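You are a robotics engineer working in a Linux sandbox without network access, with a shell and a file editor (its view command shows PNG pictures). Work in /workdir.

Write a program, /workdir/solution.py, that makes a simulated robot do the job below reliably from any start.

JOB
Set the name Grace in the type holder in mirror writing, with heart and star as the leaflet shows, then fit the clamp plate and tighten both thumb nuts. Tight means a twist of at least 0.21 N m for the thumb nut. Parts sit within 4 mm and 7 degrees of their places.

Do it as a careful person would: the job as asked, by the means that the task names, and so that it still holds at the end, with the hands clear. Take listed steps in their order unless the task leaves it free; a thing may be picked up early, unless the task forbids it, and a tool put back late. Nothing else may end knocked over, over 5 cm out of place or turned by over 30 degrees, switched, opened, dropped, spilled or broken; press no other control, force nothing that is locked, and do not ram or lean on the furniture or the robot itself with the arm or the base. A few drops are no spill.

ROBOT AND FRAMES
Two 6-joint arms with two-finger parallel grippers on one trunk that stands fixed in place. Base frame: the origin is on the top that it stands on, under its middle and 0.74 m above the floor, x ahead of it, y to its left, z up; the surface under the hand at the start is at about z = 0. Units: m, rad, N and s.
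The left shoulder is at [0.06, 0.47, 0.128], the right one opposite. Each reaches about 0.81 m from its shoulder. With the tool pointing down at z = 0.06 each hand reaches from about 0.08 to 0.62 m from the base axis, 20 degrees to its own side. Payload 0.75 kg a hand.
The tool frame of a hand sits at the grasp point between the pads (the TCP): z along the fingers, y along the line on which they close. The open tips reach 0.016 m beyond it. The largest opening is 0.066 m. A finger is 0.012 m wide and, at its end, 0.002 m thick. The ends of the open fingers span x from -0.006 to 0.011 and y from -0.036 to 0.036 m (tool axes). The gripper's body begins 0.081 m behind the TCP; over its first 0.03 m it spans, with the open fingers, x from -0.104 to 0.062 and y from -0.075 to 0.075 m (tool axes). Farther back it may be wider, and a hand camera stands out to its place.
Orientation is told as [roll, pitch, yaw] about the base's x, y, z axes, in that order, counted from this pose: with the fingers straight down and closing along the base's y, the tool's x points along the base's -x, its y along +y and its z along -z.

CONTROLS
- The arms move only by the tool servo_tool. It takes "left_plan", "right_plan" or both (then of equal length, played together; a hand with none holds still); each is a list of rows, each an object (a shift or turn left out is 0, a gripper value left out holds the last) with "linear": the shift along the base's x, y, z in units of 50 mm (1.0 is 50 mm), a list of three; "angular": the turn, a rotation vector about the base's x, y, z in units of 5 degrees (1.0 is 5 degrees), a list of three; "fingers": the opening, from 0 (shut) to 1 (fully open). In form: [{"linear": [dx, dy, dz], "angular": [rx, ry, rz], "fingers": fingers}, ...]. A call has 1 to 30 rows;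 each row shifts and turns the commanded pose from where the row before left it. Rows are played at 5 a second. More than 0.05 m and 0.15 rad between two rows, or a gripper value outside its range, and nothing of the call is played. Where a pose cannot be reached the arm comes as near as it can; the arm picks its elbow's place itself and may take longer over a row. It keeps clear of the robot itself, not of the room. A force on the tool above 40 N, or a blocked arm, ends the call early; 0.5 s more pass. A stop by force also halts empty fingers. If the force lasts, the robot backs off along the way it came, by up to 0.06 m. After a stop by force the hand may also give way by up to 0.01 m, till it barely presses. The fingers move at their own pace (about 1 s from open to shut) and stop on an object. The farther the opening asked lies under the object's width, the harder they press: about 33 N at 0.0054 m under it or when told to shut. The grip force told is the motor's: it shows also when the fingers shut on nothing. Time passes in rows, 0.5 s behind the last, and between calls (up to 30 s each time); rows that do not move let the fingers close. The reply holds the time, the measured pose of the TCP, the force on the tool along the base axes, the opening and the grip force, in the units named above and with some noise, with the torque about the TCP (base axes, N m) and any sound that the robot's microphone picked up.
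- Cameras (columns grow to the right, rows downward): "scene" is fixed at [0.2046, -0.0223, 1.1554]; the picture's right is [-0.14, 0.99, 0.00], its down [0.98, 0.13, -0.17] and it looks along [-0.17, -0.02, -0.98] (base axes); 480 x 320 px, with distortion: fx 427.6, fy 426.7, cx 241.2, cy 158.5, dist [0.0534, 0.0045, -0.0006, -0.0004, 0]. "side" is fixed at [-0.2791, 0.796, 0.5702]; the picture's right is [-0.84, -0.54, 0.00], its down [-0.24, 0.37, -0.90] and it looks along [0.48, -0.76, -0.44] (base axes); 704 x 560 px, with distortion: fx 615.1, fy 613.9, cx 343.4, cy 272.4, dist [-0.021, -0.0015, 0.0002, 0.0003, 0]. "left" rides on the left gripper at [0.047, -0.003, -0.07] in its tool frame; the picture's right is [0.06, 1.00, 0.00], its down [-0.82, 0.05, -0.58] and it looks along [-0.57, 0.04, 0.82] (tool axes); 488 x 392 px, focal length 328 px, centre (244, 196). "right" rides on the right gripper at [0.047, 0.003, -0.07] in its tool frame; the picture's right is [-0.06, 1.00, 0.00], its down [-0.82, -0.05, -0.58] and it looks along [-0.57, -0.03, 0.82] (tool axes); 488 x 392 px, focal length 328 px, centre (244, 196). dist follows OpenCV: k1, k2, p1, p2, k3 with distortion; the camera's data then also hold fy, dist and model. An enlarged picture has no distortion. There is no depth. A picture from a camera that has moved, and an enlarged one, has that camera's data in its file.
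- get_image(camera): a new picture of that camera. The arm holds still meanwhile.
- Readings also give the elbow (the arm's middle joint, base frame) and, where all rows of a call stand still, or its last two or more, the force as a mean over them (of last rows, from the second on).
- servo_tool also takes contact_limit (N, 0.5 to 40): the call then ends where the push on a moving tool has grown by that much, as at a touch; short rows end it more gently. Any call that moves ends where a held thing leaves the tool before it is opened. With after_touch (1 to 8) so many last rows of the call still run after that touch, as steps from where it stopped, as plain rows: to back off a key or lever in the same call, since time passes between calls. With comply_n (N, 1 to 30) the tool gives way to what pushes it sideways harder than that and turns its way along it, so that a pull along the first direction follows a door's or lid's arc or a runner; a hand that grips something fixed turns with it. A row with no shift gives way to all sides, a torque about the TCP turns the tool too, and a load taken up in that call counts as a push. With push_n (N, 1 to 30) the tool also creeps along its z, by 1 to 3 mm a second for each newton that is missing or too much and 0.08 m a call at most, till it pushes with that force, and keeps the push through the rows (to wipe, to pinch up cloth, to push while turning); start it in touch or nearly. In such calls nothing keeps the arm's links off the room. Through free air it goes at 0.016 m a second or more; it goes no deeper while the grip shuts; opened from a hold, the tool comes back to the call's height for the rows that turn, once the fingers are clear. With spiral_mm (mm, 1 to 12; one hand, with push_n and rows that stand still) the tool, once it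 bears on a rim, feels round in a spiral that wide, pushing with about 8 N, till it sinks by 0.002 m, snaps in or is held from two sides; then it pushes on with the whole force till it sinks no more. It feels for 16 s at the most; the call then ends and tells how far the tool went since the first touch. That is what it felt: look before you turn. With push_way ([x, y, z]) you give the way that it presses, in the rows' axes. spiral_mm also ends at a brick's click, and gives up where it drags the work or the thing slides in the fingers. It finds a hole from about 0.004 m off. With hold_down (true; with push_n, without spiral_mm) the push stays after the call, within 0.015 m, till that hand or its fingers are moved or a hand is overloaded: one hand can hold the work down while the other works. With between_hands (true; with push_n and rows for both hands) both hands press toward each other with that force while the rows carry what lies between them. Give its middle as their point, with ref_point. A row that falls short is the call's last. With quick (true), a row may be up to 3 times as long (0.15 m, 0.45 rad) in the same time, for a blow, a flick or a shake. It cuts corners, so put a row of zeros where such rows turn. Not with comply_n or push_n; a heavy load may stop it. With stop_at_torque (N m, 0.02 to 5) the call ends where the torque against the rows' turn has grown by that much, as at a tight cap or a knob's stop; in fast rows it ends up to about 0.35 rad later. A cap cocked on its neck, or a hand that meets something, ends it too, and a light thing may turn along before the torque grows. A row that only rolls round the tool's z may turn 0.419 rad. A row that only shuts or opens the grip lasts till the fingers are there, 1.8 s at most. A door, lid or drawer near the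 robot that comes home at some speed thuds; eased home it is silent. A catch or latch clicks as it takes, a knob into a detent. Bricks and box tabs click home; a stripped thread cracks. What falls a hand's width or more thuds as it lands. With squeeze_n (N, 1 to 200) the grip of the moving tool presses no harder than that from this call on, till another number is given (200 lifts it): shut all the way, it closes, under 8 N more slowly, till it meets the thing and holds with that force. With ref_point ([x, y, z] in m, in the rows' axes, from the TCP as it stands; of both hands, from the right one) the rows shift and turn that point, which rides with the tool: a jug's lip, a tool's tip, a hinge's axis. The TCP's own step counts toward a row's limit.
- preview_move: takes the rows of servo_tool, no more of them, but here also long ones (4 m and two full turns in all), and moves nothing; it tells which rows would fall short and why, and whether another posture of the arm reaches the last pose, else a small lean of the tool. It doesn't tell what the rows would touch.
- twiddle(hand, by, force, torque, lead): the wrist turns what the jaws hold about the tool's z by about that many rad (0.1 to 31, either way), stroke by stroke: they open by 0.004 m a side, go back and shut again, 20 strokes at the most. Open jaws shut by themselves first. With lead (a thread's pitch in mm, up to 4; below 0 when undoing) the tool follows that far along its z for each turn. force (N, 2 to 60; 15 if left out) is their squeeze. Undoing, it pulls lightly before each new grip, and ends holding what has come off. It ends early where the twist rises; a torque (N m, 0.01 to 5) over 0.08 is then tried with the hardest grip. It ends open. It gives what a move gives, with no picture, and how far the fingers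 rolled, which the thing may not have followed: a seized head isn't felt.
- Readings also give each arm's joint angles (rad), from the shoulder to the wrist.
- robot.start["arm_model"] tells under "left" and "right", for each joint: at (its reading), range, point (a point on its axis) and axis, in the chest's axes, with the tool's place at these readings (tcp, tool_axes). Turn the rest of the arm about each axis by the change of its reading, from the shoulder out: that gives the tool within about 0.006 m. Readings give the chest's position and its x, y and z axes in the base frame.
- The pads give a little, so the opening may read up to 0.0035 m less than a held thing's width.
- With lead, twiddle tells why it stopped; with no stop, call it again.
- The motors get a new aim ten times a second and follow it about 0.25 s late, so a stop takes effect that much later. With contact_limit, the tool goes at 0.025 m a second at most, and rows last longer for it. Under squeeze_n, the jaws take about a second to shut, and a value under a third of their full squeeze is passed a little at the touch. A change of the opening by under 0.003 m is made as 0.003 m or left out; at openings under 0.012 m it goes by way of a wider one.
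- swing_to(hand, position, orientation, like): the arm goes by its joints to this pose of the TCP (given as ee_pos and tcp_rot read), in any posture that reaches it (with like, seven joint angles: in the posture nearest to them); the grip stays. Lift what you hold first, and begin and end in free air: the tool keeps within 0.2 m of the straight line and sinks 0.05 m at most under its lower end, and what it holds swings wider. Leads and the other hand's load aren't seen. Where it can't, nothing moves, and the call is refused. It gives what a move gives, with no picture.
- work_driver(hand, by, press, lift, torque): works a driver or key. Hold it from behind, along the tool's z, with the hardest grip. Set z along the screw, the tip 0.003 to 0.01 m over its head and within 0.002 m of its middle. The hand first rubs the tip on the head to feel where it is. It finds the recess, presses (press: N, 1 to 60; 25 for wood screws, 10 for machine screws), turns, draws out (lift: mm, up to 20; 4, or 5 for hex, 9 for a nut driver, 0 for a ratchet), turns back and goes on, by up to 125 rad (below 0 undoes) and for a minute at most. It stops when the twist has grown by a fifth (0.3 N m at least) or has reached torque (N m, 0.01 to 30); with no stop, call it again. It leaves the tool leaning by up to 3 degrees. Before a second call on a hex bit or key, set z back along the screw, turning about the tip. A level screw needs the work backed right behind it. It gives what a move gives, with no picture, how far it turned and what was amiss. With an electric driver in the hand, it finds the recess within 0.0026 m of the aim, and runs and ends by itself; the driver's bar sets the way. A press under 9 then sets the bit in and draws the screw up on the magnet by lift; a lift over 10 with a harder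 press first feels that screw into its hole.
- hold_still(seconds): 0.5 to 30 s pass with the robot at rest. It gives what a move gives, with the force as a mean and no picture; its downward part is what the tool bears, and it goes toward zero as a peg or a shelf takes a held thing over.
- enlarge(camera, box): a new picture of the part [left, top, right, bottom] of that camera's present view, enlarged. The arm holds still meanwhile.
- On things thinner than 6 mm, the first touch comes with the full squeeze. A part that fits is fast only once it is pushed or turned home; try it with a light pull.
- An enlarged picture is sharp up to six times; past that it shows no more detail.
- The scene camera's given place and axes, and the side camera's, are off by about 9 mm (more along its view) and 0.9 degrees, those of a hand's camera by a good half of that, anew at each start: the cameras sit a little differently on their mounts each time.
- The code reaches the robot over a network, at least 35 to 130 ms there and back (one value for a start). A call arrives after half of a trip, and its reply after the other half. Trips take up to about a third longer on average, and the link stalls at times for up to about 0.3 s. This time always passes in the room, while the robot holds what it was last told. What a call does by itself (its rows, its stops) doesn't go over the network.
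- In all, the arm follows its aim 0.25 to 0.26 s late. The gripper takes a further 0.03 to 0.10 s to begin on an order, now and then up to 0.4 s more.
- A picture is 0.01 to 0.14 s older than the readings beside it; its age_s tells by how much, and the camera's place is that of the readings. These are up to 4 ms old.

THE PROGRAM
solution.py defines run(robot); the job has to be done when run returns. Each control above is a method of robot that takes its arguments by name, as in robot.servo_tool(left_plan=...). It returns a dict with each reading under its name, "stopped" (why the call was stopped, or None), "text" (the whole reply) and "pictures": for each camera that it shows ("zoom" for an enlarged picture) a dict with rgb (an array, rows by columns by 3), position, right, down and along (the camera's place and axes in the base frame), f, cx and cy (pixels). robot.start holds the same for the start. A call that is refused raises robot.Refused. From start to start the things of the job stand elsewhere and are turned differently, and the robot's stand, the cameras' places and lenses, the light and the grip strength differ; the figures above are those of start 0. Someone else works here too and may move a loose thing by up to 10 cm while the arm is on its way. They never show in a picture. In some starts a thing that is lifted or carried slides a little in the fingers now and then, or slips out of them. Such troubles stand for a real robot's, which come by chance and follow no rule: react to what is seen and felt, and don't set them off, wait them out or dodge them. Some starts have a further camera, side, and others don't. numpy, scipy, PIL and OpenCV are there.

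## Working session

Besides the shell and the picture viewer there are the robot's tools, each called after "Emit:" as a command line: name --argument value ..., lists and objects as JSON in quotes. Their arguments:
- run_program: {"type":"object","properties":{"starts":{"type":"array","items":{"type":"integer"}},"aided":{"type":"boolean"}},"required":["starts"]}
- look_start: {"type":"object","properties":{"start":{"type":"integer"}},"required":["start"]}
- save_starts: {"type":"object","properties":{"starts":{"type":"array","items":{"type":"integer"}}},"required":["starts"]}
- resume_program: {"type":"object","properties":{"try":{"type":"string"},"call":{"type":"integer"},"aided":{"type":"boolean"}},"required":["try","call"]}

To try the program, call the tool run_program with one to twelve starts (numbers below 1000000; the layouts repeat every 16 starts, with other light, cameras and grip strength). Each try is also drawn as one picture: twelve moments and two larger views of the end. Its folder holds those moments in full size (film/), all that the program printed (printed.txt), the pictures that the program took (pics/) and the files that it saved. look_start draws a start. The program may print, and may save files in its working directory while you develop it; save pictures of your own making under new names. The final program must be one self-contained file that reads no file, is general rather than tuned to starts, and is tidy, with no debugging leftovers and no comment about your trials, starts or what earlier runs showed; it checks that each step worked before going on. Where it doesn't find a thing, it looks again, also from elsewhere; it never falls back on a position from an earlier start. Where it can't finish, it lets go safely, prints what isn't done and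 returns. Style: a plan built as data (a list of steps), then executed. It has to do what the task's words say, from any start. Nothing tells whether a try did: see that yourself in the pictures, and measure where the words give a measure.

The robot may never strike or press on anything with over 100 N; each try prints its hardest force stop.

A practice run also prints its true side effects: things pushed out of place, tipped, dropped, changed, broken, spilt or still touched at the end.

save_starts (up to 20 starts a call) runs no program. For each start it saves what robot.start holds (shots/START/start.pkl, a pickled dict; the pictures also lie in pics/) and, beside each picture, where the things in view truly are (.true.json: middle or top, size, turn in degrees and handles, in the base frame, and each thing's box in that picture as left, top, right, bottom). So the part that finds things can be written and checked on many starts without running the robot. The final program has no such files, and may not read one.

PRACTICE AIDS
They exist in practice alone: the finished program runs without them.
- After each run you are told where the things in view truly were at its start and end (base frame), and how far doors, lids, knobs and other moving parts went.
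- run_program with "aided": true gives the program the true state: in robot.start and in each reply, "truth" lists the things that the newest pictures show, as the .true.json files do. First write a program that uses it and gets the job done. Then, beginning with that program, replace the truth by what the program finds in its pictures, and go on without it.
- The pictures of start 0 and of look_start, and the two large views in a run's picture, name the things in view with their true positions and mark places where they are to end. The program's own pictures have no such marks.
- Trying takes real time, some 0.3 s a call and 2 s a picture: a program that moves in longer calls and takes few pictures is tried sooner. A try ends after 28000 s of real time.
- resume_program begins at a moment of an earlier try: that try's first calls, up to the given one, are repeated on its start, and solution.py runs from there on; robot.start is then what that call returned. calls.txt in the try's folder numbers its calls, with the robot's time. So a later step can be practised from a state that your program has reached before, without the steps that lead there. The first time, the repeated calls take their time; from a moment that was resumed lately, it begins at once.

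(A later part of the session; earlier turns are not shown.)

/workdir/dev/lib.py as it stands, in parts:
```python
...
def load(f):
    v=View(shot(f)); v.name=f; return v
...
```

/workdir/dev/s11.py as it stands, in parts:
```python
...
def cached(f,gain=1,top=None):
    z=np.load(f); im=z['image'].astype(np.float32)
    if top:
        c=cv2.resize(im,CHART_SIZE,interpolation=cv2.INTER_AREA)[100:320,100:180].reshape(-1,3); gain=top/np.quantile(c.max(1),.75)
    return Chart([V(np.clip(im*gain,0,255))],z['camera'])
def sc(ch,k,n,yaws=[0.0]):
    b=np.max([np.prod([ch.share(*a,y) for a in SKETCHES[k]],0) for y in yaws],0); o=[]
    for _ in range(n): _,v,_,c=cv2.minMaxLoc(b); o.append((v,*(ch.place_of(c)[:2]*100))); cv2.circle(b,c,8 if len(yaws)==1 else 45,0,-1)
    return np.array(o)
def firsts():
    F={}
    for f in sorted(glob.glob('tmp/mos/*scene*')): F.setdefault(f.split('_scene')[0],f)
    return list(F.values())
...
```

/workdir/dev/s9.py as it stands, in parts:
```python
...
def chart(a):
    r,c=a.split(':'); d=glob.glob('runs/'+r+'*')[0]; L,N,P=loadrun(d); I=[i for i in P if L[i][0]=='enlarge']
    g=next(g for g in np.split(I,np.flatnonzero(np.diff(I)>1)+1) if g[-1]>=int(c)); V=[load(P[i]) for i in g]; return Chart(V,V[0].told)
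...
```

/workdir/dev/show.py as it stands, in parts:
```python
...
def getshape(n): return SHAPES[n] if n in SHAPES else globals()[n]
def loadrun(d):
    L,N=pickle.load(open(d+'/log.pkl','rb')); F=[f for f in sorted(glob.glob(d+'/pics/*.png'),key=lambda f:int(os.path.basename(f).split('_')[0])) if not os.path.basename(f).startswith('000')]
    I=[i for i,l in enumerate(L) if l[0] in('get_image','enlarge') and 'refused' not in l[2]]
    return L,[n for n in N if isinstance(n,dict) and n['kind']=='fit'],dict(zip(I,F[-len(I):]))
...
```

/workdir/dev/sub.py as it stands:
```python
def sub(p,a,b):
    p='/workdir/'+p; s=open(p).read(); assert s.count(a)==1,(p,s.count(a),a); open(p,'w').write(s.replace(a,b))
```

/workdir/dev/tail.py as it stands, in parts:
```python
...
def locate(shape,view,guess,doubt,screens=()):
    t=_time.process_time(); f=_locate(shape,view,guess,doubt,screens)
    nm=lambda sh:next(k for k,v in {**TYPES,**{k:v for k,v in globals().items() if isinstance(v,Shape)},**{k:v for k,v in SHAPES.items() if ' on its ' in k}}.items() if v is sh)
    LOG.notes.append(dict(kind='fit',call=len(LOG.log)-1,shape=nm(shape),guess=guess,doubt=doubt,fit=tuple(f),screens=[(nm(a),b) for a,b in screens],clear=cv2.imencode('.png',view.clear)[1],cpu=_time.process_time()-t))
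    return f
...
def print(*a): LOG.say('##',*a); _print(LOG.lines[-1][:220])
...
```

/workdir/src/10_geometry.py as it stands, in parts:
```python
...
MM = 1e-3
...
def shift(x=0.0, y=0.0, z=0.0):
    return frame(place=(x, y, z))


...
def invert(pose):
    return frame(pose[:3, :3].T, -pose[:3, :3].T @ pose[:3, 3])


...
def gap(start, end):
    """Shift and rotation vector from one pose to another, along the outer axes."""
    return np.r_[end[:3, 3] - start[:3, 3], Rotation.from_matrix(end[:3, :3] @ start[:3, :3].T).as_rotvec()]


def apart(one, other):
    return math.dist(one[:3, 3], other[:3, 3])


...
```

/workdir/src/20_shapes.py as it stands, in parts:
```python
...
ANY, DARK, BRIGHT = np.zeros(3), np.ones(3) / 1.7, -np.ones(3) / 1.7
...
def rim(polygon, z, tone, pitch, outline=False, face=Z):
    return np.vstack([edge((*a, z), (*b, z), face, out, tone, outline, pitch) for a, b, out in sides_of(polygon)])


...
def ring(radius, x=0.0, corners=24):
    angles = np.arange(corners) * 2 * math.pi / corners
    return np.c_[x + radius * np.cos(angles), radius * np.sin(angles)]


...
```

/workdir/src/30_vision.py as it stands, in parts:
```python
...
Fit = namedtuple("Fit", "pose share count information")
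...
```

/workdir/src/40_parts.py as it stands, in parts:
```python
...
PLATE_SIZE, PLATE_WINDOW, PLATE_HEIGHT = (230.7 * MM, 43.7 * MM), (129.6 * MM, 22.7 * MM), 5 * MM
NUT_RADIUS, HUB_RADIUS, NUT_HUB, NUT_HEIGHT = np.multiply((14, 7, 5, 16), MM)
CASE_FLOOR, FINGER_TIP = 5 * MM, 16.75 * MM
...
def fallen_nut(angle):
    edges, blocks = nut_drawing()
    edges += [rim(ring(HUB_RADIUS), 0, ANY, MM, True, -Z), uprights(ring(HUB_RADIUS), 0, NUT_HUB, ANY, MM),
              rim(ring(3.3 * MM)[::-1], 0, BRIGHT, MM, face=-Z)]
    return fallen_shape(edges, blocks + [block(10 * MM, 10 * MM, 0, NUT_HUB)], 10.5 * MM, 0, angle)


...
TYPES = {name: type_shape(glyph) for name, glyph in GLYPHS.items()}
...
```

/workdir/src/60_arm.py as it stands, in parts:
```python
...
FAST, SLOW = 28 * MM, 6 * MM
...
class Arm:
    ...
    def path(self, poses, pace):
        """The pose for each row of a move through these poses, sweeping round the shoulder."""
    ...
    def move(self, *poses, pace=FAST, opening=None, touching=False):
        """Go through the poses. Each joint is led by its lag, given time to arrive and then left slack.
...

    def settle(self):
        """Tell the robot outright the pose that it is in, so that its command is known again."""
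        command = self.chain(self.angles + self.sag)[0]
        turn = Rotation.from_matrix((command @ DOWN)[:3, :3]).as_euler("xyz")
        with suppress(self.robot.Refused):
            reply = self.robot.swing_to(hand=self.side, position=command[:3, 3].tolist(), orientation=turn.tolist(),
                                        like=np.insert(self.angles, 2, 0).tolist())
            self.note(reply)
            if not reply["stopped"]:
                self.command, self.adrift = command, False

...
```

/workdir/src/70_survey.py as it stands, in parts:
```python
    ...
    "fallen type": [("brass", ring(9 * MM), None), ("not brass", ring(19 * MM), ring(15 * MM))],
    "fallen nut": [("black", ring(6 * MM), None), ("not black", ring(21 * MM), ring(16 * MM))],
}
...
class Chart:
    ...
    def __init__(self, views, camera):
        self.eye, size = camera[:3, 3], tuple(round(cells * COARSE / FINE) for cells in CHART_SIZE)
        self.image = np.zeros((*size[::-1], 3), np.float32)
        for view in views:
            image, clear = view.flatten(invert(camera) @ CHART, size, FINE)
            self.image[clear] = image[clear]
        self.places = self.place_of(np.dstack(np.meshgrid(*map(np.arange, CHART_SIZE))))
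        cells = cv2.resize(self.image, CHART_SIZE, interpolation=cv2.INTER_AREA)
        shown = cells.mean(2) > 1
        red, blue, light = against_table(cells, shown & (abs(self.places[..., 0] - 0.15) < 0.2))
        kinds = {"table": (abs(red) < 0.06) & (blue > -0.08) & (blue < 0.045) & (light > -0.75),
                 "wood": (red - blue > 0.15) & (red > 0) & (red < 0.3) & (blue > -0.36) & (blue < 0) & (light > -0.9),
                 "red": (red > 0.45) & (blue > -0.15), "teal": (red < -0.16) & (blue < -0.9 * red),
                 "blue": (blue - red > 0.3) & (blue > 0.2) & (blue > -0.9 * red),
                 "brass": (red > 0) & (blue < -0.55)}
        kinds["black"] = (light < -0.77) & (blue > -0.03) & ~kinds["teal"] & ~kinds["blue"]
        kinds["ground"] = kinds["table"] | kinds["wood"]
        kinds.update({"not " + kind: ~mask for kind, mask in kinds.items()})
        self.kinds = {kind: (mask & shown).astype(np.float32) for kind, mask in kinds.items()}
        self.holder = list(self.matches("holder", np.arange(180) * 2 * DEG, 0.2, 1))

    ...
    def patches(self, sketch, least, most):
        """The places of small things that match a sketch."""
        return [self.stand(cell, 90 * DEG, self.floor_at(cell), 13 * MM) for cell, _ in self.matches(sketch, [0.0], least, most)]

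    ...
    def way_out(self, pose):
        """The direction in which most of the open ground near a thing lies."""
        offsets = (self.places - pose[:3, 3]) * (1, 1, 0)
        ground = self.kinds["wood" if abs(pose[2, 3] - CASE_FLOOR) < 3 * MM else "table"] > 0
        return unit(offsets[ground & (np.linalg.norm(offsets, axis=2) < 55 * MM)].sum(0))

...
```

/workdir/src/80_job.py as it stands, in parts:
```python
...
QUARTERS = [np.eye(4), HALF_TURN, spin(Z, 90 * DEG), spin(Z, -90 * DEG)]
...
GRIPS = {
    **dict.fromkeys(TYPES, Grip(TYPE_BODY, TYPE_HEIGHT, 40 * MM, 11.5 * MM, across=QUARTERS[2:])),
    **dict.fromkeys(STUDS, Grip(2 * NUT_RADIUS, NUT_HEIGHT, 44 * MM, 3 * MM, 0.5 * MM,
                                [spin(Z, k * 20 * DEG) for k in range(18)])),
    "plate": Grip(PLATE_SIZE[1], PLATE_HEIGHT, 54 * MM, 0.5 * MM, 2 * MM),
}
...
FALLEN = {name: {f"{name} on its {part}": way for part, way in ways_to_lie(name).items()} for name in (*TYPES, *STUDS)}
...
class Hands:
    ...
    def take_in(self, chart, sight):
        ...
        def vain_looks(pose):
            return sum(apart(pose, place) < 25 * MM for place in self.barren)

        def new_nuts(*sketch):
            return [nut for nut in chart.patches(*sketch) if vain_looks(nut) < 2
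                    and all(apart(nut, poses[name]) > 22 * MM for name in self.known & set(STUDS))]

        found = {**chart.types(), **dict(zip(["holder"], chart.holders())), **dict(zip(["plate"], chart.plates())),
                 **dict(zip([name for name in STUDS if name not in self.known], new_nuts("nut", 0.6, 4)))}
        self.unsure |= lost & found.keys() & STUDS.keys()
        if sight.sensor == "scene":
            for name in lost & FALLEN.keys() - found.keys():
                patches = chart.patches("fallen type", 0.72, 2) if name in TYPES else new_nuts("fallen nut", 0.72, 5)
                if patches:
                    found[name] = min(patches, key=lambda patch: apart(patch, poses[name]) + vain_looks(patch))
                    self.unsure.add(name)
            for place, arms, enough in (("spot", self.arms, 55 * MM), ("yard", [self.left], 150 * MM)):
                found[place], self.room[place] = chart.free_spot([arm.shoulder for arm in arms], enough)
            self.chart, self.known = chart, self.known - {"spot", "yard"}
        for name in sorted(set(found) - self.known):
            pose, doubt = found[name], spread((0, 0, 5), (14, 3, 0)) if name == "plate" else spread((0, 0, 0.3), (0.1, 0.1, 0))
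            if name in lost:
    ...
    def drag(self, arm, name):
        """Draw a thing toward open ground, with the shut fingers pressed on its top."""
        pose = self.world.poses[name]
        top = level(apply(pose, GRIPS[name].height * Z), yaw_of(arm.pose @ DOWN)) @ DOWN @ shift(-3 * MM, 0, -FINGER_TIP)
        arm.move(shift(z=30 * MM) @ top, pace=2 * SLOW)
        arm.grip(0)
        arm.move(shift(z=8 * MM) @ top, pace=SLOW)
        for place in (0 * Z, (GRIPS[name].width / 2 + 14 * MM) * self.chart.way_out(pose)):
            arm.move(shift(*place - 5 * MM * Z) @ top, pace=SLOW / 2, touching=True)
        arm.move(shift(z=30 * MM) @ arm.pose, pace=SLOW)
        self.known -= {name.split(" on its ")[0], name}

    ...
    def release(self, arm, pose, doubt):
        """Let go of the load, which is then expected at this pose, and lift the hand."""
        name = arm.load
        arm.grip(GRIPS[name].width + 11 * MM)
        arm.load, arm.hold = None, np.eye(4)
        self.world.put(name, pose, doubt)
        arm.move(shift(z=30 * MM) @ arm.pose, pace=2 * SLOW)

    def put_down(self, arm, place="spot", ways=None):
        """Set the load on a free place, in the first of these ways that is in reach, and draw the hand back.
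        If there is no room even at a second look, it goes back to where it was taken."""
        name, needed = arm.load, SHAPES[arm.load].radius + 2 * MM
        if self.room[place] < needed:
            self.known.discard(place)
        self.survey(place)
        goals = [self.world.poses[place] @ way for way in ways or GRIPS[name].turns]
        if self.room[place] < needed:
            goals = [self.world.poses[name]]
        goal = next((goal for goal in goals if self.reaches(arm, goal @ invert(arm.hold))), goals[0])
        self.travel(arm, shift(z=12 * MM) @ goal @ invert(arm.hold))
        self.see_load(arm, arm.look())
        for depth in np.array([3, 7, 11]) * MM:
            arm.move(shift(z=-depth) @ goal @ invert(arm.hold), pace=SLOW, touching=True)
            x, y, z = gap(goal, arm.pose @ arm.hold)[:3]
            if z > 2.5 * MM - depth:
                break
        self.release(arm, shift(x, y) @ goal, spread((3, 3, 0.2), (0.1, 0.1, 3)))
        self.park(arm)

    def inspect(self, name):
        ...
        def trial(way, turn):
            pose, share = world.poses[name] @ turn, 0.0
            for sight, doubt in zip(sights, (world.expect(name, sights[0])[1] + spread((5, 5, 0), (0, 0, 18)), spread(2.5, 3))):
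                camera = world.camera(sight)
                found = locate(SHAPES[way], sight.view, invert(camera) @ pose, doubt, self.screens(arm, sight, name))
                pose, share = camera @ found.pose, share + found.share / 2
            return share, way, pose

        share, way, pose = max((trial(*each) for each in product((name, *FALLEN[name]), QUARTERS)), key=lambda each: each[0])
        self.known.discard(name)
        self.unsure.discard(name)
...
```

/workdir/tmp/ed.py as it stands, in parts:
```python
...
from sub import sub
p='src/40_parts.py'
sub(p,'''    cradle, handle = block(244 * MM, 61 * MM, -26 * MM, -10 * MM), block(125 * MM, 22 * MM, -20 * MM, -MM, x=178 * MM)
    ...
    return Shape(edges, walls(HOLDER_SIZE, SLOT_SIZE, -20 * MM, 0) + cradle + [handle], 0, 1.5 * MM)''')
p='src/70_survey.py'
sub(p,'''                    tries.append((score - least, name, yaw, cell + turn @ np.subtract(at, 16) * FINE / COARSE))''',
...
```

View /workdir/tmp/a.png

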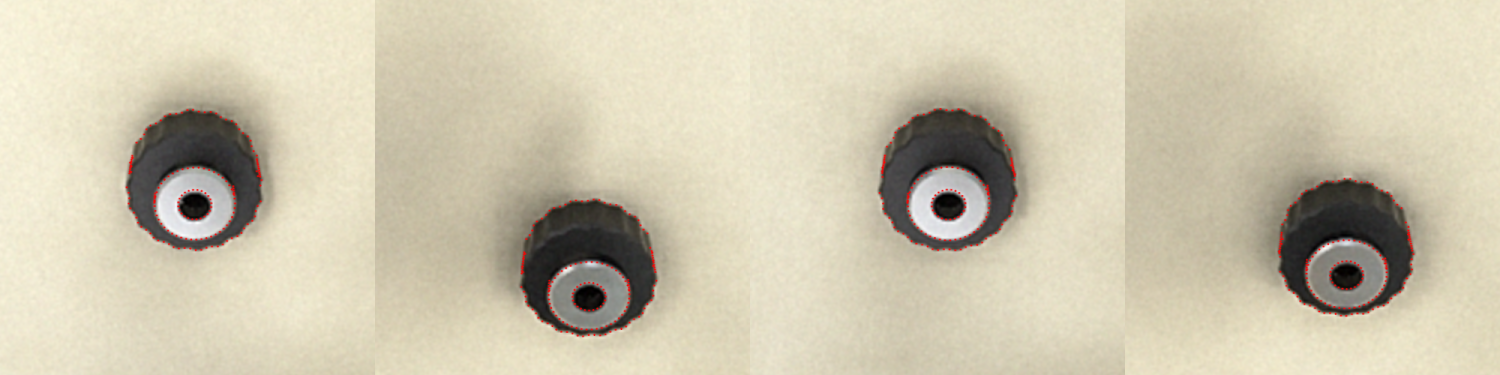

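```bash
cd /workdir && python3 - <<'E'
import sys; sys.path.insert(0,'dev')
from sub import sub
J='src/80_job.py'
sub('src/40_parts.py','np.multiply((14, 7, 5, 16), MM)','np.multiply((14, 8, 5, 16), MM)')
sub('src/40_parts.py','rim(ring(HUB_RADIUS), 0, ANY, MM, True, -Z)','rim(ring(HUB_RADIUS), 0, ANY, MM, face=-Z)')
sub('src/70_survey.py','''~kinds["teal"] & ~kinds["blue"]''','''~(kinds["teal"] | kinds["blue"] | kinds["red"])''')
sub('src/70_survey.py','''    "fallen nut": [''','''    "upturned nut": [("black", ring(12.5 * MM), ring(9.5 * MM)), ("not black", ring(7 * MM), ring(3.5 * MM)),
                     ("not black", ring(21 * MM), ring(17 * MM))],
    "fallen nut": [''')
sub(J,'sum(apart(pose, place) < 25 * MM for place in self.barren)','sum(math.dist(pose[:2, 3], place[:2, 3]) < 25 * MM for place in self.barren)')
sub(J,'''                patches = chart.patches("fallen type", 0.72, 2) if name in TYPES else new_nuts("fallen nut", 0.72, 5)
''','''                patches = (chart.patches("fallen type", 0.72, 2) if name in TYPES
                           else new_nuts("upturned nut", 0.5, 2) + new_nuts("fallen nut", 0.72, 5))
''')
sub(J,'''            pose, share = world.poses[name] @ turn, 0.0
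''','''            pose, share, evidence = world.poses[name] @ turn, 0.0, 0.0
''')
sub(J,'''            return share, way, pose

        share, way, pose = max((trial(*each) for each in product((name, *FALLEN[name]), QUARTERS)), key=lambda each: each[0])
''','''                evidence += found.count * (found.share - 0.5)
            return evidence, share, way, pose

        trials = [trial(way, turn) for way, turn in product((name, *FALLEN[name]), QUARTERS)]
        _, share, way, pose = max(trials, key=lambda each: each[0])
''')
sub(J,'''        for place in (0 * Z, (GRIPS[name].width / 2 + 14 * MM) * self.chart.way_out(pose)):
            arm.move(shift(*place - 5 * MM * Z) @ top, pace=SLOW / 2, touching=True)
''','''        pressed = arm.lower(top, (0, 3, 6, 9))
        arm.move(shift(*(GRIPS[name].width / 2 + 14 * MM) * self.chart.way_out(pose)) @ pressed, pace=SLOW / 2, touching=True)
''')
sub(J,'''        for depth in np.array([3, 7, 11]) * MM:
            arm.move(shift(z=-depth) @ goal @ invert(arm.hold), pace=SLOW, touching=True)
            x, y, z = gap(goal, arm.pose @ arm.hold)[:3]
            if z > 2.5 * MM - depth:
                break
        self.release(arm, shift(x, y) @ goal,''','''        arm.lower(goal @ invert(arm.hold), (3, 7, 11))
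        self.release(arm, shift(*gap(goal, arm.pose @ arm.hold)[:2]) @ goal,''')
sub('src/60_arm.py','''    def settle(self):''','''    def lower(self, pose, depths):
        """Go so many millimetres under a pose, deeper and deeper, till the hand is held up. Gives the last aim."""
        for depth in depths:
            aim = shift(z=-depth * MM) @ pose
            self.move(aim, pace=SLOW, touching=True)
            if gap(aim, self.pose)[2] > 2.5 * MM:
                break
        return aim

    def settle(self):''')
E
cat > dev/s13.py <<'E'
from s11 import *
for f in sorted(glob.glob('tmp/mos/047*'))[:11]+firsts()[::4]:
    ch=cached(f); print(f[8:31],*['| '+k[:3]+' '+' '.join('%.2f@%.0f,%.0f'%tuple(r) for r in sc(ch,k,n)) for k,n in(('nut',3),('upturned nut',2),('fallen nut',4))])
E
python3 dev/s13.py
cat > dev/n5.py <<'E'
# re-rank the stored inspect trials with the present models
from lib import *
from show import loadrun,getshape
for d in sorted(sum([glob.glob('runs/'+a+'*') for a in sys.argv[1:]],[])):
    L,N,P=loadrun(d)
    for call in sorted({n['call'] for n in N}):
        ns=[n for n in N if n['call']==call]
        if len(ns)<24 or not any(' on its ' in n['shape'] for n in ns) or (d[5:8]=='047' and call>640): continue
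        V=[load(P[i]) for i in sorted(P) if i<=call and L[i][0]=='get_image'][-2:] if False else [load(P[i]) for i in [i for i in sorted(P) if i<=call][-2:]]; b={}
        for x,y in zip(ns[::2],ns[1::2]):
            F=[locate(getshape(n['shape']),v,n['guess'],n['doubt'],[(getshape(s),p) for s,p in n['screens']]) if 'nut' in n['shape'] else Fit(*n['fit']) for n,v in zip((x,y),V)]
            k=x['shape'][-4:]; b[k]=max(b.get(k,(-999,)),(round(sum(f.count*(f.share-.5) for f in F)),round(sum(f.share for f in F)/2,2)))
        print(d[5:],call,b,flush=True)
E
timeout 500 python3 dev/n5.py 037 039 040 042 043 044 046 047
```

```text
047_start129_scene_0014 | nut 0.98@14,-33 0.85@-5,-14 0.19@4,34 | upt 0.32@60,-24 0.32@3,-4 | fal 1.00@14,-33 1.00@-5,-14 0.67@60,-23 0.66@58,-32
047_start129_scene_0061 | nut 1.00@37,-25 0.97@14,-33 0.20@10,34 | upt 0.33@-9,5 0.32@54,33 | fal 1.00@14,-33 1.00@37,-25 0.66@58,-32 0.63@-10,7
047_start129_scene_0104 | nut 0.97@14,-33 0.57@35,-35 0.20@10,34 | upt 0.32@60,-24 0.32@54,33 | fal 1.00@14,-33 0.90@35,-36 0.66@58,-32 0.65@-10,7
047_start129_scene_0136 | nut 0.97@14,-33 0.19@10,34 0.19@4,34 | upt 0.33@60,-24 0.32@54,33 | fal 1.00@14,-33 0.67@58,-32 0.63@60,-23 0.62@59,-26
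047_start129_scene_0210 | nut 0.97@14,-33 0.93@38,30 0.20@10,34 | upt 0.32@54,33 0.30@60,-24 | fal 1.00@14,-33 1.00@38,30 0.67@60,-23 0.66@58,-32
047_start129_scene_0300 | nut 0.97@14,-33 0.20@10,34 0.19@4,34 | upt 0.32@60,-24 0.32@54,33 | fal 1.00@14,-33 0.67@60,-23 0.66@58,-32 0.65@-10,7
047_start129_scene_0325 | nut 0.97@14,-33 0.69@26,28 0.20@10,34 | upt 0.35@26,29 0.33@60,-24 | fal 1.00@14,-33 0.84@26,28 0.66@58,-32 0.63@-10,8
047_start129_scene_0396 | nut 0.97@14,-33 0.70@23,29 0.20@4,34 | upt 0.41@23,29 0.32@54,33 | fal 1.00@14,-33 0.77@23,28 0.66@58,-32 0.63@-9,7
047_start129_scene_0538 | nut 0.97@14,-33 0.20@4,34 0.20@10,34 | upt 0.32@-11,6 0.32@54,33 | fal 1.00@14,-33 0.67@58,-32 0.67@60,-23 0.65@-10,8
047_start129_scene_0587 | nut 0.97@14,-33 0.52@10,-25 0.20@10,34 | upt 0.44@10,-25 0.32@54,33 | fal 1.00@14,-33 0.66@58,-32 0.63@60,-23 0.61@58,-36
047_start129_scene_0613 | nut 0.97@14,-33 0.54@10,-25 0.19@10,34 | upt 0.47@10,-25 0.32@54,33 | fal 1.00@14,-33 0.67@58,-32 0.65@-10,8 0.61@58,-36
033_start79_scene_0006. | nut 1.00@16,-32 0.93@30,-18 0.30@55,60 | upt 0.44@49,41 0.41@35,-28 | fal 1.00@16,-32 1.00@30,-18 1.00@58,-10 0.87@55,60
034_start102_scene_0006 | nut 1.00@8,-21 1.00@42,-12 0.22@1,36 | upt 0.40@32,-28 0.35@36,-45 | fal 1.00@58,-28 1.00@8,-21 1.00@41,-12 0.68@-3,-2
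034_start109_scene_0006 | nut 1.00@21,-46 1.00@21,-16 0.28@58,56 | upt 0.41@43,-39 0.38@46,-29 | fal 1.00@20,-46 1.00@21,-17 0.75@59,-32 0.69@59,-36
042_start113_scene_0006 | nut 0.98@20,-37 0.93@13,-30 0.49@59,56 | upt 0.44@40,-37 0.44@54,37 | fal 1.00@20,-37 1.00@12,-30 0.87@59,56 0.66@58,-24
042_start117_scene_0006 | nut 0.98@22,-16 0.93@2,-32 0.27@60,27 | upt 0.47@29,-38 0.40@26,-23 | fal 1.00@2,-32 1.00@22,-16 1.00@48,-16 0.68@43,-20
043_start121_scene_0006 | nut 1.00@21,-47 0.95@22,-36 0.42@55,54 | upt 0.55@41,-32 0.41@41,-38 | fal 1.00@20,-47 1.00@22,-36 0.81@53,54 0.78@59,54
043_start125_scene_0006 | nut 0.93@21,-18 0.92@20,-46 0.34@1,-35 | upt 0.39@44,-29 0.37@-15,21 | fal 1.00@20,-46 1.00@20,-18 0.81@-16,24 0.78@1,4
044_start129_scene_0006 | nut 0.97@14,-33 0.95@21,-39 0.20@4,34 | upt 0.36@45,-30 0.32@60,-24 | fal 1.00@21,-40 1.00@14,-33 0.66@58,-32 0.66@-10,7
044_start133_scene_0022 | nut 1.00@4,-33 0.97@23,-17 0.26@-12,-45 | upt 0.45@31,-39 0.40@-5,1 | fal 1.00@4,-33 1.00@23,-17 1.00@49,-16 0.84@-20,-4
044_start137_scene_0006 | nut 0.95@20,-34 0.92@18,-45 0.22@1,36 | upt 0.39@39,-30 0.35@-5,0 | fal 1.00@18,-45 1.00@19,-34 0.75@-3,-0 0.68@57,-28
037_start103 32 {'star': (-14, 0.31), 'side': (22, 0.62), ' end': (108, 0.89), 'head': (23, 0.61)}
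037_start103 80 {'star': (-23, 0.23), 'side': (-8, 0.42), ' end': (94, 0.86), 'head': (13, 0.58)}
039_start79 36 {'C': (-26, 0.16), 'side': (79, 0.86), ' end': (26, 0.65), 'head': (4, 0.52)}
039_start79 89 {'C': (-27, 0.18), 'side': (87, 0.88), ' end': (22, 0.64), 'head': (8, 0.55)}
039_start79 165 {'C': (-28, 0.2), 'side': (109, 0.93), ' end': (8, 0.54), 'head': (16, 0.6)}
039_start79 264 {'C': (151, 0.86), 'side': (-4, 0.46), ' end': (19, 0.61), 'head': (4, 0.53)}
040_start110 34 {'A': (-31, 0.29), 'side': (109, 0.93), ' end': (29, 0.65), 'head': (10, 0.56)}
040_start110 59 {'A': (-28, 0.17), 'side': (117, 0.92), ' end': (5, 0.53), 'head': (18, 0.61)}
040_start110 114 {'A': (192, 0.91), 'side': (-6, 0.43), ' end': (14, 0.59), 'head': (-5, 0.46)}
043_start121 392 {'eart': (-22, 0.15), 'side': (88, 0.87), ' end': (25, 0.64), 'head': (19, 0.6)}
043_start121 443 {'eart': (139, 0.86), 'side': (-7, 0.44), ' end': (9, 0.56), 'head': (1, 0.51)}
043_start124 99 {'star': (-20, 0.36), 'side': (100, 0.86), ' end': (43, 0.7), 'head': (8, 0.53)}
043_start124 147 {'star': (168, 0.9), 'side': (7, 0.5), ' end': (13, 0.57), 'head': (2, 0.51)}
043_start125 335 {'G': (-28, 0.15), 'side': (109, 0.94), ' end': (28, 0.66), 'head': (18, 0.6)}
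043_start125 389 {'G': (168, 0.87), 'side': (5, 0.53), ' end': (20, 0.62), 'head': (9, 0.55)}
043_start127 700 {'NUT': (110, 0.98), ' rim': (0, 0.5), 'head': (11, 0.56)}
043_start127 751 {'NUT': (112, 0.99), ' rim': (5, 0.53), 'head': (7, 0.54)}
044_start133 269 {'A': (-28, 0.18), 'side': (94, 0.88), ' end': (10, 0.5), 'head': (15, 0.59)}
044_start133 313 {'A': (-27, 0.18), 'side': (86, 0.85), ' end': (22, 0.61), 'head': (12, 0.58)}
046_start133 39 {'A': (-29, 0.19), 'side': (93, 0.88), ' end': (26, 0.6), 'head': (9, 0.54)}
046_start133 94 {'A': (-31, 0.21), 'side': (101, 0.9), ' end': (4, 0.53), 'head': (17, 0.61)}
046_start133 150 {'A': (172, 0.88), 'side': (5, 0.53), ' end': (4, 0.51), 'head': (4, 0.53)}
047_start129 34 {'NUT': (116, 1.0), ' rim': (-2, 0.48), 'head': (15, 0.57)}
047_start129 80 {'NUT': (113, 0.99), ' rim': (0, 0.5), 'head': (27, 0.62)}
047_start129 123 {'NUT': (-4, 0.46), ' rim': (92, 0.89), 'head': (-10, 0.43)}
047_start129 163 {'NUT': (0, 0.49), ' rim': (73, 0.8), 'head': (-4, 0.47)}
047_start129 230 {'NUT': (4, 0.53), ' rim': (101, 0.9), 'head': (-1, 0.49)}
047_start129 282 {'NUT': (113, 0.99), ' rim': (4, 0.53), 'head': (18, 0.56)}
047_start129 345 {'NUT': (79, 0.88), ' rim': (13, 0.59), 'head': (140, 0.93)}
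047_start129 416 {'NUT': (77, 0.88), ' rim': (10, 0.56), 'head': (143, 0.94)}
047_start129 466 {'NUT': (4, 0.53), ' rim': (92, 0.87), 'head': (-11, 0.42)}
047_start129 521 {'NUT': (116, 1.0), ' rim': (2, 0.51), 'head': (34, 0.65)}
047_start129 606 {'NUT': (-13, 0.27), ' rim': (-15, 0.34), 'head': (-20, 0.28)}
047_start129 632 {'NUT': (-14, 0.25), ' rim': (-14, 0.35), 'head': (-21, 0.29)}
```

```bash
cd /workdir && ls && wc -l src/*.py && cat build.sh && cat src/70_survey.py
```

```text
__pycache__
build.sh
dev
pics
runs
shots
solution.py
src
start0
tmp
   85 src/10_geometry.py
   88 src/20_shapes.py
  169 src/30_vision.py
  142 src/40_parts.py
   86 src/50_map.py
  220 src/60_arm.py
  173 src/70_survey.py
  654 src/80_job.py
 1617 total
#!/bin/sh
# ./build.sh            final program;  ./build.sh dev [extra files]   with logging
cd /workdir
if [ "$1" = dev ]; then shift; cat src/*.py "$@" dev/tail.py > solution.py; else cat src/*.py > solution.py; fi
python3 -m py_compile solution.py && wc -l solution.py


# ------------------------------------------------------------------ finding things on the table

CHART, CHART_SIZE = shift(0.2, 0, 24 * MM), (280, 420)
COARSE, FINE = 3 * MM, 0.75 * MM

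# How things look from above: each area has its colour, its outline and the outline of what is left out of it.
SKETCHES = {
    "holder": [("red", oblong(70 * MM, 14 * MM) + (195 * MM, 0), None),
               ("teal", oblong(250 * MM, 68 * MM), oblong(*HOLDER_SIZE))],
    "plate": [("blue", oblong(*PLATE_SIZE), oblong(*PLATE_WINDOW)),
              ("not blue", oblong(120 * MM, 12 * MM), None),
              ("not blue", oblong(250 * MM, 62 * MM), oblong(*PLATE_SIZE))],
    "nut": [("black", ring(12 * MM), None), ("ground", ring(25 * MM), ring(18 * MM)),
            ("not black", ring(22 * MM), ring(17 * MM))],
    "type": [("not ground", ring(9 * MM), None), ("ground", ring(31 * MM), ring(23 * MM))],
    "fallen type": [("brass", ring(9 * MM), None), ("not brass", ring(19 * MM), ring(15 * MM))],
    "upturned nut": [("black", ring(12.5 * MM), ring(9.5 * MM)), ("not black", ring(7 * MM), ring(3.5 * MM)),
                     ("not black", ring(21 * MM), ring(17 * MM))],
    "fallen nut": [("black", ring(6 * MM), None), ("not black", ring(21 * MM), ring(16 * MM))],
}
# Glyphs that any bright spot resembles have to match this well.
PLAIN_GLYPHS = {"heart": 0.77, "star": 0.75}


def enlargements(robot, camera, whole, pose):
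    """Enlarged pictures that together show what the whole view, from this pose, holds of the working area."""
    size = np.array(whole.clear.shape[::-1])
    count = math.ceil(np.clip(pose[2, 3] / whole.focal / FINE, 3, 5))
    x, y = np.meshgrid(*(np.linspace(-0.47, 0.47, 24) * cells * COARSE for cells in CHART_SIZE))
    pixels = whole.project(apply(invert(pose) @ CHART, np.dstack([x, y, 0 * x]).reshape(-1, 3)))
    for tile in np.unique(pixels[whole.shows(pixels)] * count // size, axis=0):
        corners = np.clip(np.array([tile, tile + 1]) * size / count + [[-2], [2]], 0, size)
        yield View(robot.enlarge(camera=camera, box=corners.round().astype(int).ravel().tolist())["pictures"]["zoom"])


def paint(size, grain, outer, inner=None):
    """A square mask of the area between two outlines."""
    mask = np.zeros((size, size), np.uint8)
    for outline, value in ((outer, 255), (inner, 0)):
        if outline is not None:
            cv2.fillPoly(mask, [np.round((outline / grain + (size - 1) / 2) * 16).astype(np.int32)], value, shift=4)
    return mask.astype(np.float32) / 255


def face_of(name):
    """A type's top as a small picture: the bright glyph on its dark ground, with a grey margin."""
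    outline, *holes = TYPES[name].loops
    ground, glyph = (paint(192, FINE / 6, shape) for shape in (oblong(TYPES[name].width - MM, TYPE_BODY - MM), outline))
    face = 0.45 * (1 - ground) + glyph - sum(paint(192, FINE / 6, hole) for hole in holes)
    return cv2.GaussianBlur(cv2.resize(face, (32, 32), interpolation=cv2.INTER_AREA), (0, 0), 0.7)


def against_table(image, middle):
    """How much redder, bluer and lighter than the table each cell is. Most of the middle part is bare table.
    An overexposed channel is made up from the next one, by the colour of the table where it lies in shade."""
    logs, clipped = np.log(image + 8), image > 248
    light, whole = logs.mean(2), middle & ~clipped.any(2)
    usual = np.quantile(light[middle], 0.75)
    if clipped[middle, 2].mean() < 0.3:
        clipped &= ~clipped[..., 2:]
    table = np.median(logs[whole & (light >= min(usual - 0.15, np.quantile(light[whole], 0.95)))], axis=0)
    for channel in (1, 0):
        restored = np.maximum(logs[..., channel], logs[..., channel + 1] + table[channel] - table[channel + 1])
        logs[..., channel] = np.where(clipped[..., channel], restored, logs[..., channel])
    red, green, blue = np.moveaxis(logs - table, 2, 0)
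    return red - green, blue - green, logs.mean(2) - np.quantile(logs.mean(2)[middle], 0.75)


class Chart:
    """Pictures taken from one camera pose, laid flat on the table, with a map for each kind of colour."""

    def __init__(self, views, camera):
        self.eye, size = camera[:3, 3], tuple(round(cells * COARSE / FINE) for cells in CHART_SIZE)
        self.image = np.zeros((*size[::-1], 3), np.float32)
        for view in views:
            image, clear = view.flatten(invert(camera) @ CHART, size, FINE)
            self.image[clear] = image[clear]
        self.places = self.place_of(np.dstack(np.meshgrid(*map(np.arange, CHART_SIZE))))
        cells = cv2.resize(self.image, CHART_SIZE, interpolation=cv2.INTER_AREA)
        shown = cells.mean(2) > 1
        red, blue, light = against_table(cells, shown & (abs(self.places[..., 0] - 0.15) < 0.2))
        kinds = {"table": (abs(red) < 0.06) & (blue > -0.08) & (blue < 0.045) & (light > -0.75),
                 "wood": (red - blue > 0.15) & (red > 0) & (red < 0.3) & (blue > -0.36) & (blue < 0) & (light > -0.9),
                 "red": (red > 0.45) & (blue > -0.15), "teal": (red < -0.16) & (blue < -0.9 * red),
                 "blue": (blue - red > 0.3) & (blue > 0.2) & (blue > -0.9 * red),
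                 "brass": (red > 0) & (blue < -0.55)}
        kinds["black"] = (light < -0.77) & (blue > -0.03) & ~(kinds["teal"] | kinds["blue"] | kinds["red"])
        kinds["ground"] = kinds["table"] | kinds["wood"]
        kinds.update({"not " + kind: ~mask for kind, mask in kinds.items()})
        self.kinds = {kind: (mask & shown).astype(np.float32) for kind, mask in kinds.items()}
        self.holder = list(self.matches("holder", np.arange(180) * 2 * DEG, 0.2, 1))

    @staticmethod
    def place_of(cells):
        flat = (np.asarray(cells) - (np.array(CHART_SIZE) - 1) / 2) * COARSE
        return apply(CHART, np.insert(flat, 2, 0, axis=-1))

    def share(self, kind, outer, inner, yaw=0.0):
        """For each cell, how much of this area round it has this kind of colour."""
        turned = [None if outline is None else outline @ spin(Z, -yaw)[:2, :2] for outline in (outer, inner)]
        mask = paint(2 * math.ceil(abs(turned[0]).max() / COARSE) + 1, COARSE, *turned)
        return cv2.filter2D(self.kinds[kind], -1, mask / mask.sum(), borderType=cv2.BORDER_CONSTANT)

    def matches(self, sketch, yaws, least, most):
        """Cell and yaw of the best matches with a sketch."""
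        scores = np.array([np.prod([self.share(*area, yaw) for area in SKETCHES[sketch]], axis=0) for yaw in yaws])
        best = scores.max(0)
        for _ in range(most):
            _, score, _, (column, row) = cv2.minMaxLoc(best)
            if score < least:
                return
            cv2.circle(best, (column, row), 8, 0, -1)
            yield np.array([column, row]), yaws[scores[:, row, column].argmax()]

    def stand(self, cell, yaw, floor, height):
        """The pose of a thing whose top, at this height over its floor, shows in this cell."""
        ray = self.place_of(cell) - self.eye
        return level(self.eye + ray * (floor + height - self.eye[2]) / ray[2] - height * Z, yaw)

    def floor_at(self, cell):
        column, row = np.round(cell).astype(int)
        return CASE_FLOOR * (self.share("wood", ring(28 * MM), ring(18 * MM))[row, column] > 0.4)

    def holders(self):
        return [self.stand(*match, HOLDER_LEVEL, -10 * MM) for match in self.holder]

    def plates(self):
        return [self.stand(*match, 8 * MM, PLATE_HEIGHT) for match in self.matches("plate", np.arange(90) * 2 * DEG, 0.35, 1)]

    def patches(self, sketch, least, most):
        """The places of small things that match a sketch."""
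        return [self.stand(cell, 90 * DEG, self.floor_at(cell), 13 * MM) for cell, _ in self.matches(sketch, [0.0], least, most)]

    def types(self):
        """The pose of each type, told from the others by its glyph."""
        faces, bright, readings = {name: face_of(name) for name in TYPES}, self.image[..., :2].sum(2), []
        dither = np.indices((64, 64), np.float32).sum(0) % 2 * 10
        cells = [(cell, 0.7) for cell, _ in self.matches("type", [0.0], 0.3, 90)]
        cells += [(cell + spin(Z, yaw)[:2, :2] @ offset * MM / COARSE, 0.8) for cell, yaw in self.holder
                  for offset in product(range(-110, 111, 20), (-12, 12))]
        for cell, least in cells:
            tries = []
            for yaw in np.arange(72) * 5 * DEG:
                turn = spin(Z, yaw)[:2, :2]
                corner = (cell + 0.5) * COARSE / FINE - 0.5 - turn @ (31.5, 31.5)
                patch = cv2.warpAffine(bright, np.c_[turn, corner], (64, 64), flags=cv2.WARP_INVERSE_MAP | cv2.INTER_LINEAR)
                for name, face in faces.items():
                    _, score, _, at = cv2.minMaxLoc(cv2.matchTemplate(patch + dither, face, cv2.TM_CCOEFF_NORMED))
                    margin = score - max(least, PLAIN_GLYPHS.get(name, 0))
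                    tries.append((margin, name, yaw, cell + turn @ np.subtract(at, 16) * FINE / COARSE))
            readings.append(max(tries, key=lambda entry: entry[0]))
        self.readings = readings
        return {name: self.stand(cell, yaw, self.floor_at(cell), TYPE_HEIGHT)
                for margin, name, yaw, cell in sorted(readings, key=lambda entry: entry[0]) if margin > 0}

    def way_out(self, pose):
        """The direction in which most of the open ground near a thing lies."""
        offsets = (self.places - pose[:3, 3]) * (1, 1, 0)
        ground = self.kinds["wood" if abs(pose[2, 3] - CASE_FLOOR) < 3 * MM else "table"] > 0
        return unit(offsets[ground & (np.linalg.norm(offsets, axis=2) < 55 * MM)].sum(0))

    def free_spot(self, shoulders, enough):
        """A place on the bare table that these arms reach well, with enough room if possible, and that room."""
        bare = cv2.medianBlur(self.kinds["table"].astype(np.uint8), 3)
        room = cv2.distanceTransform(bare, cv2.DIST_L2, 5) * COARSE
        from_trunk = np.linalg.norm(self.places[..., :2], axis=2) - 0.1
        stretch = np.max([np.linalg.norm(self.places - shoulder, axis=2) for shoulder in shoulders], axis=0)
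        strain = 0.1 * abs(stretch - 0.36) + np.maximum(stretch - (REACH - 40 * MM), 0)
        merit = np.minimum(np.minimum(room, from_trunk), enough) - strain - (self.places[..., 0] < 0.1)
        row, column = np.unravel_index(merit.argmax(), merit.shape)
        return self.stand((column, row), -90 * DEG, 0, 0), room[row, column]
```

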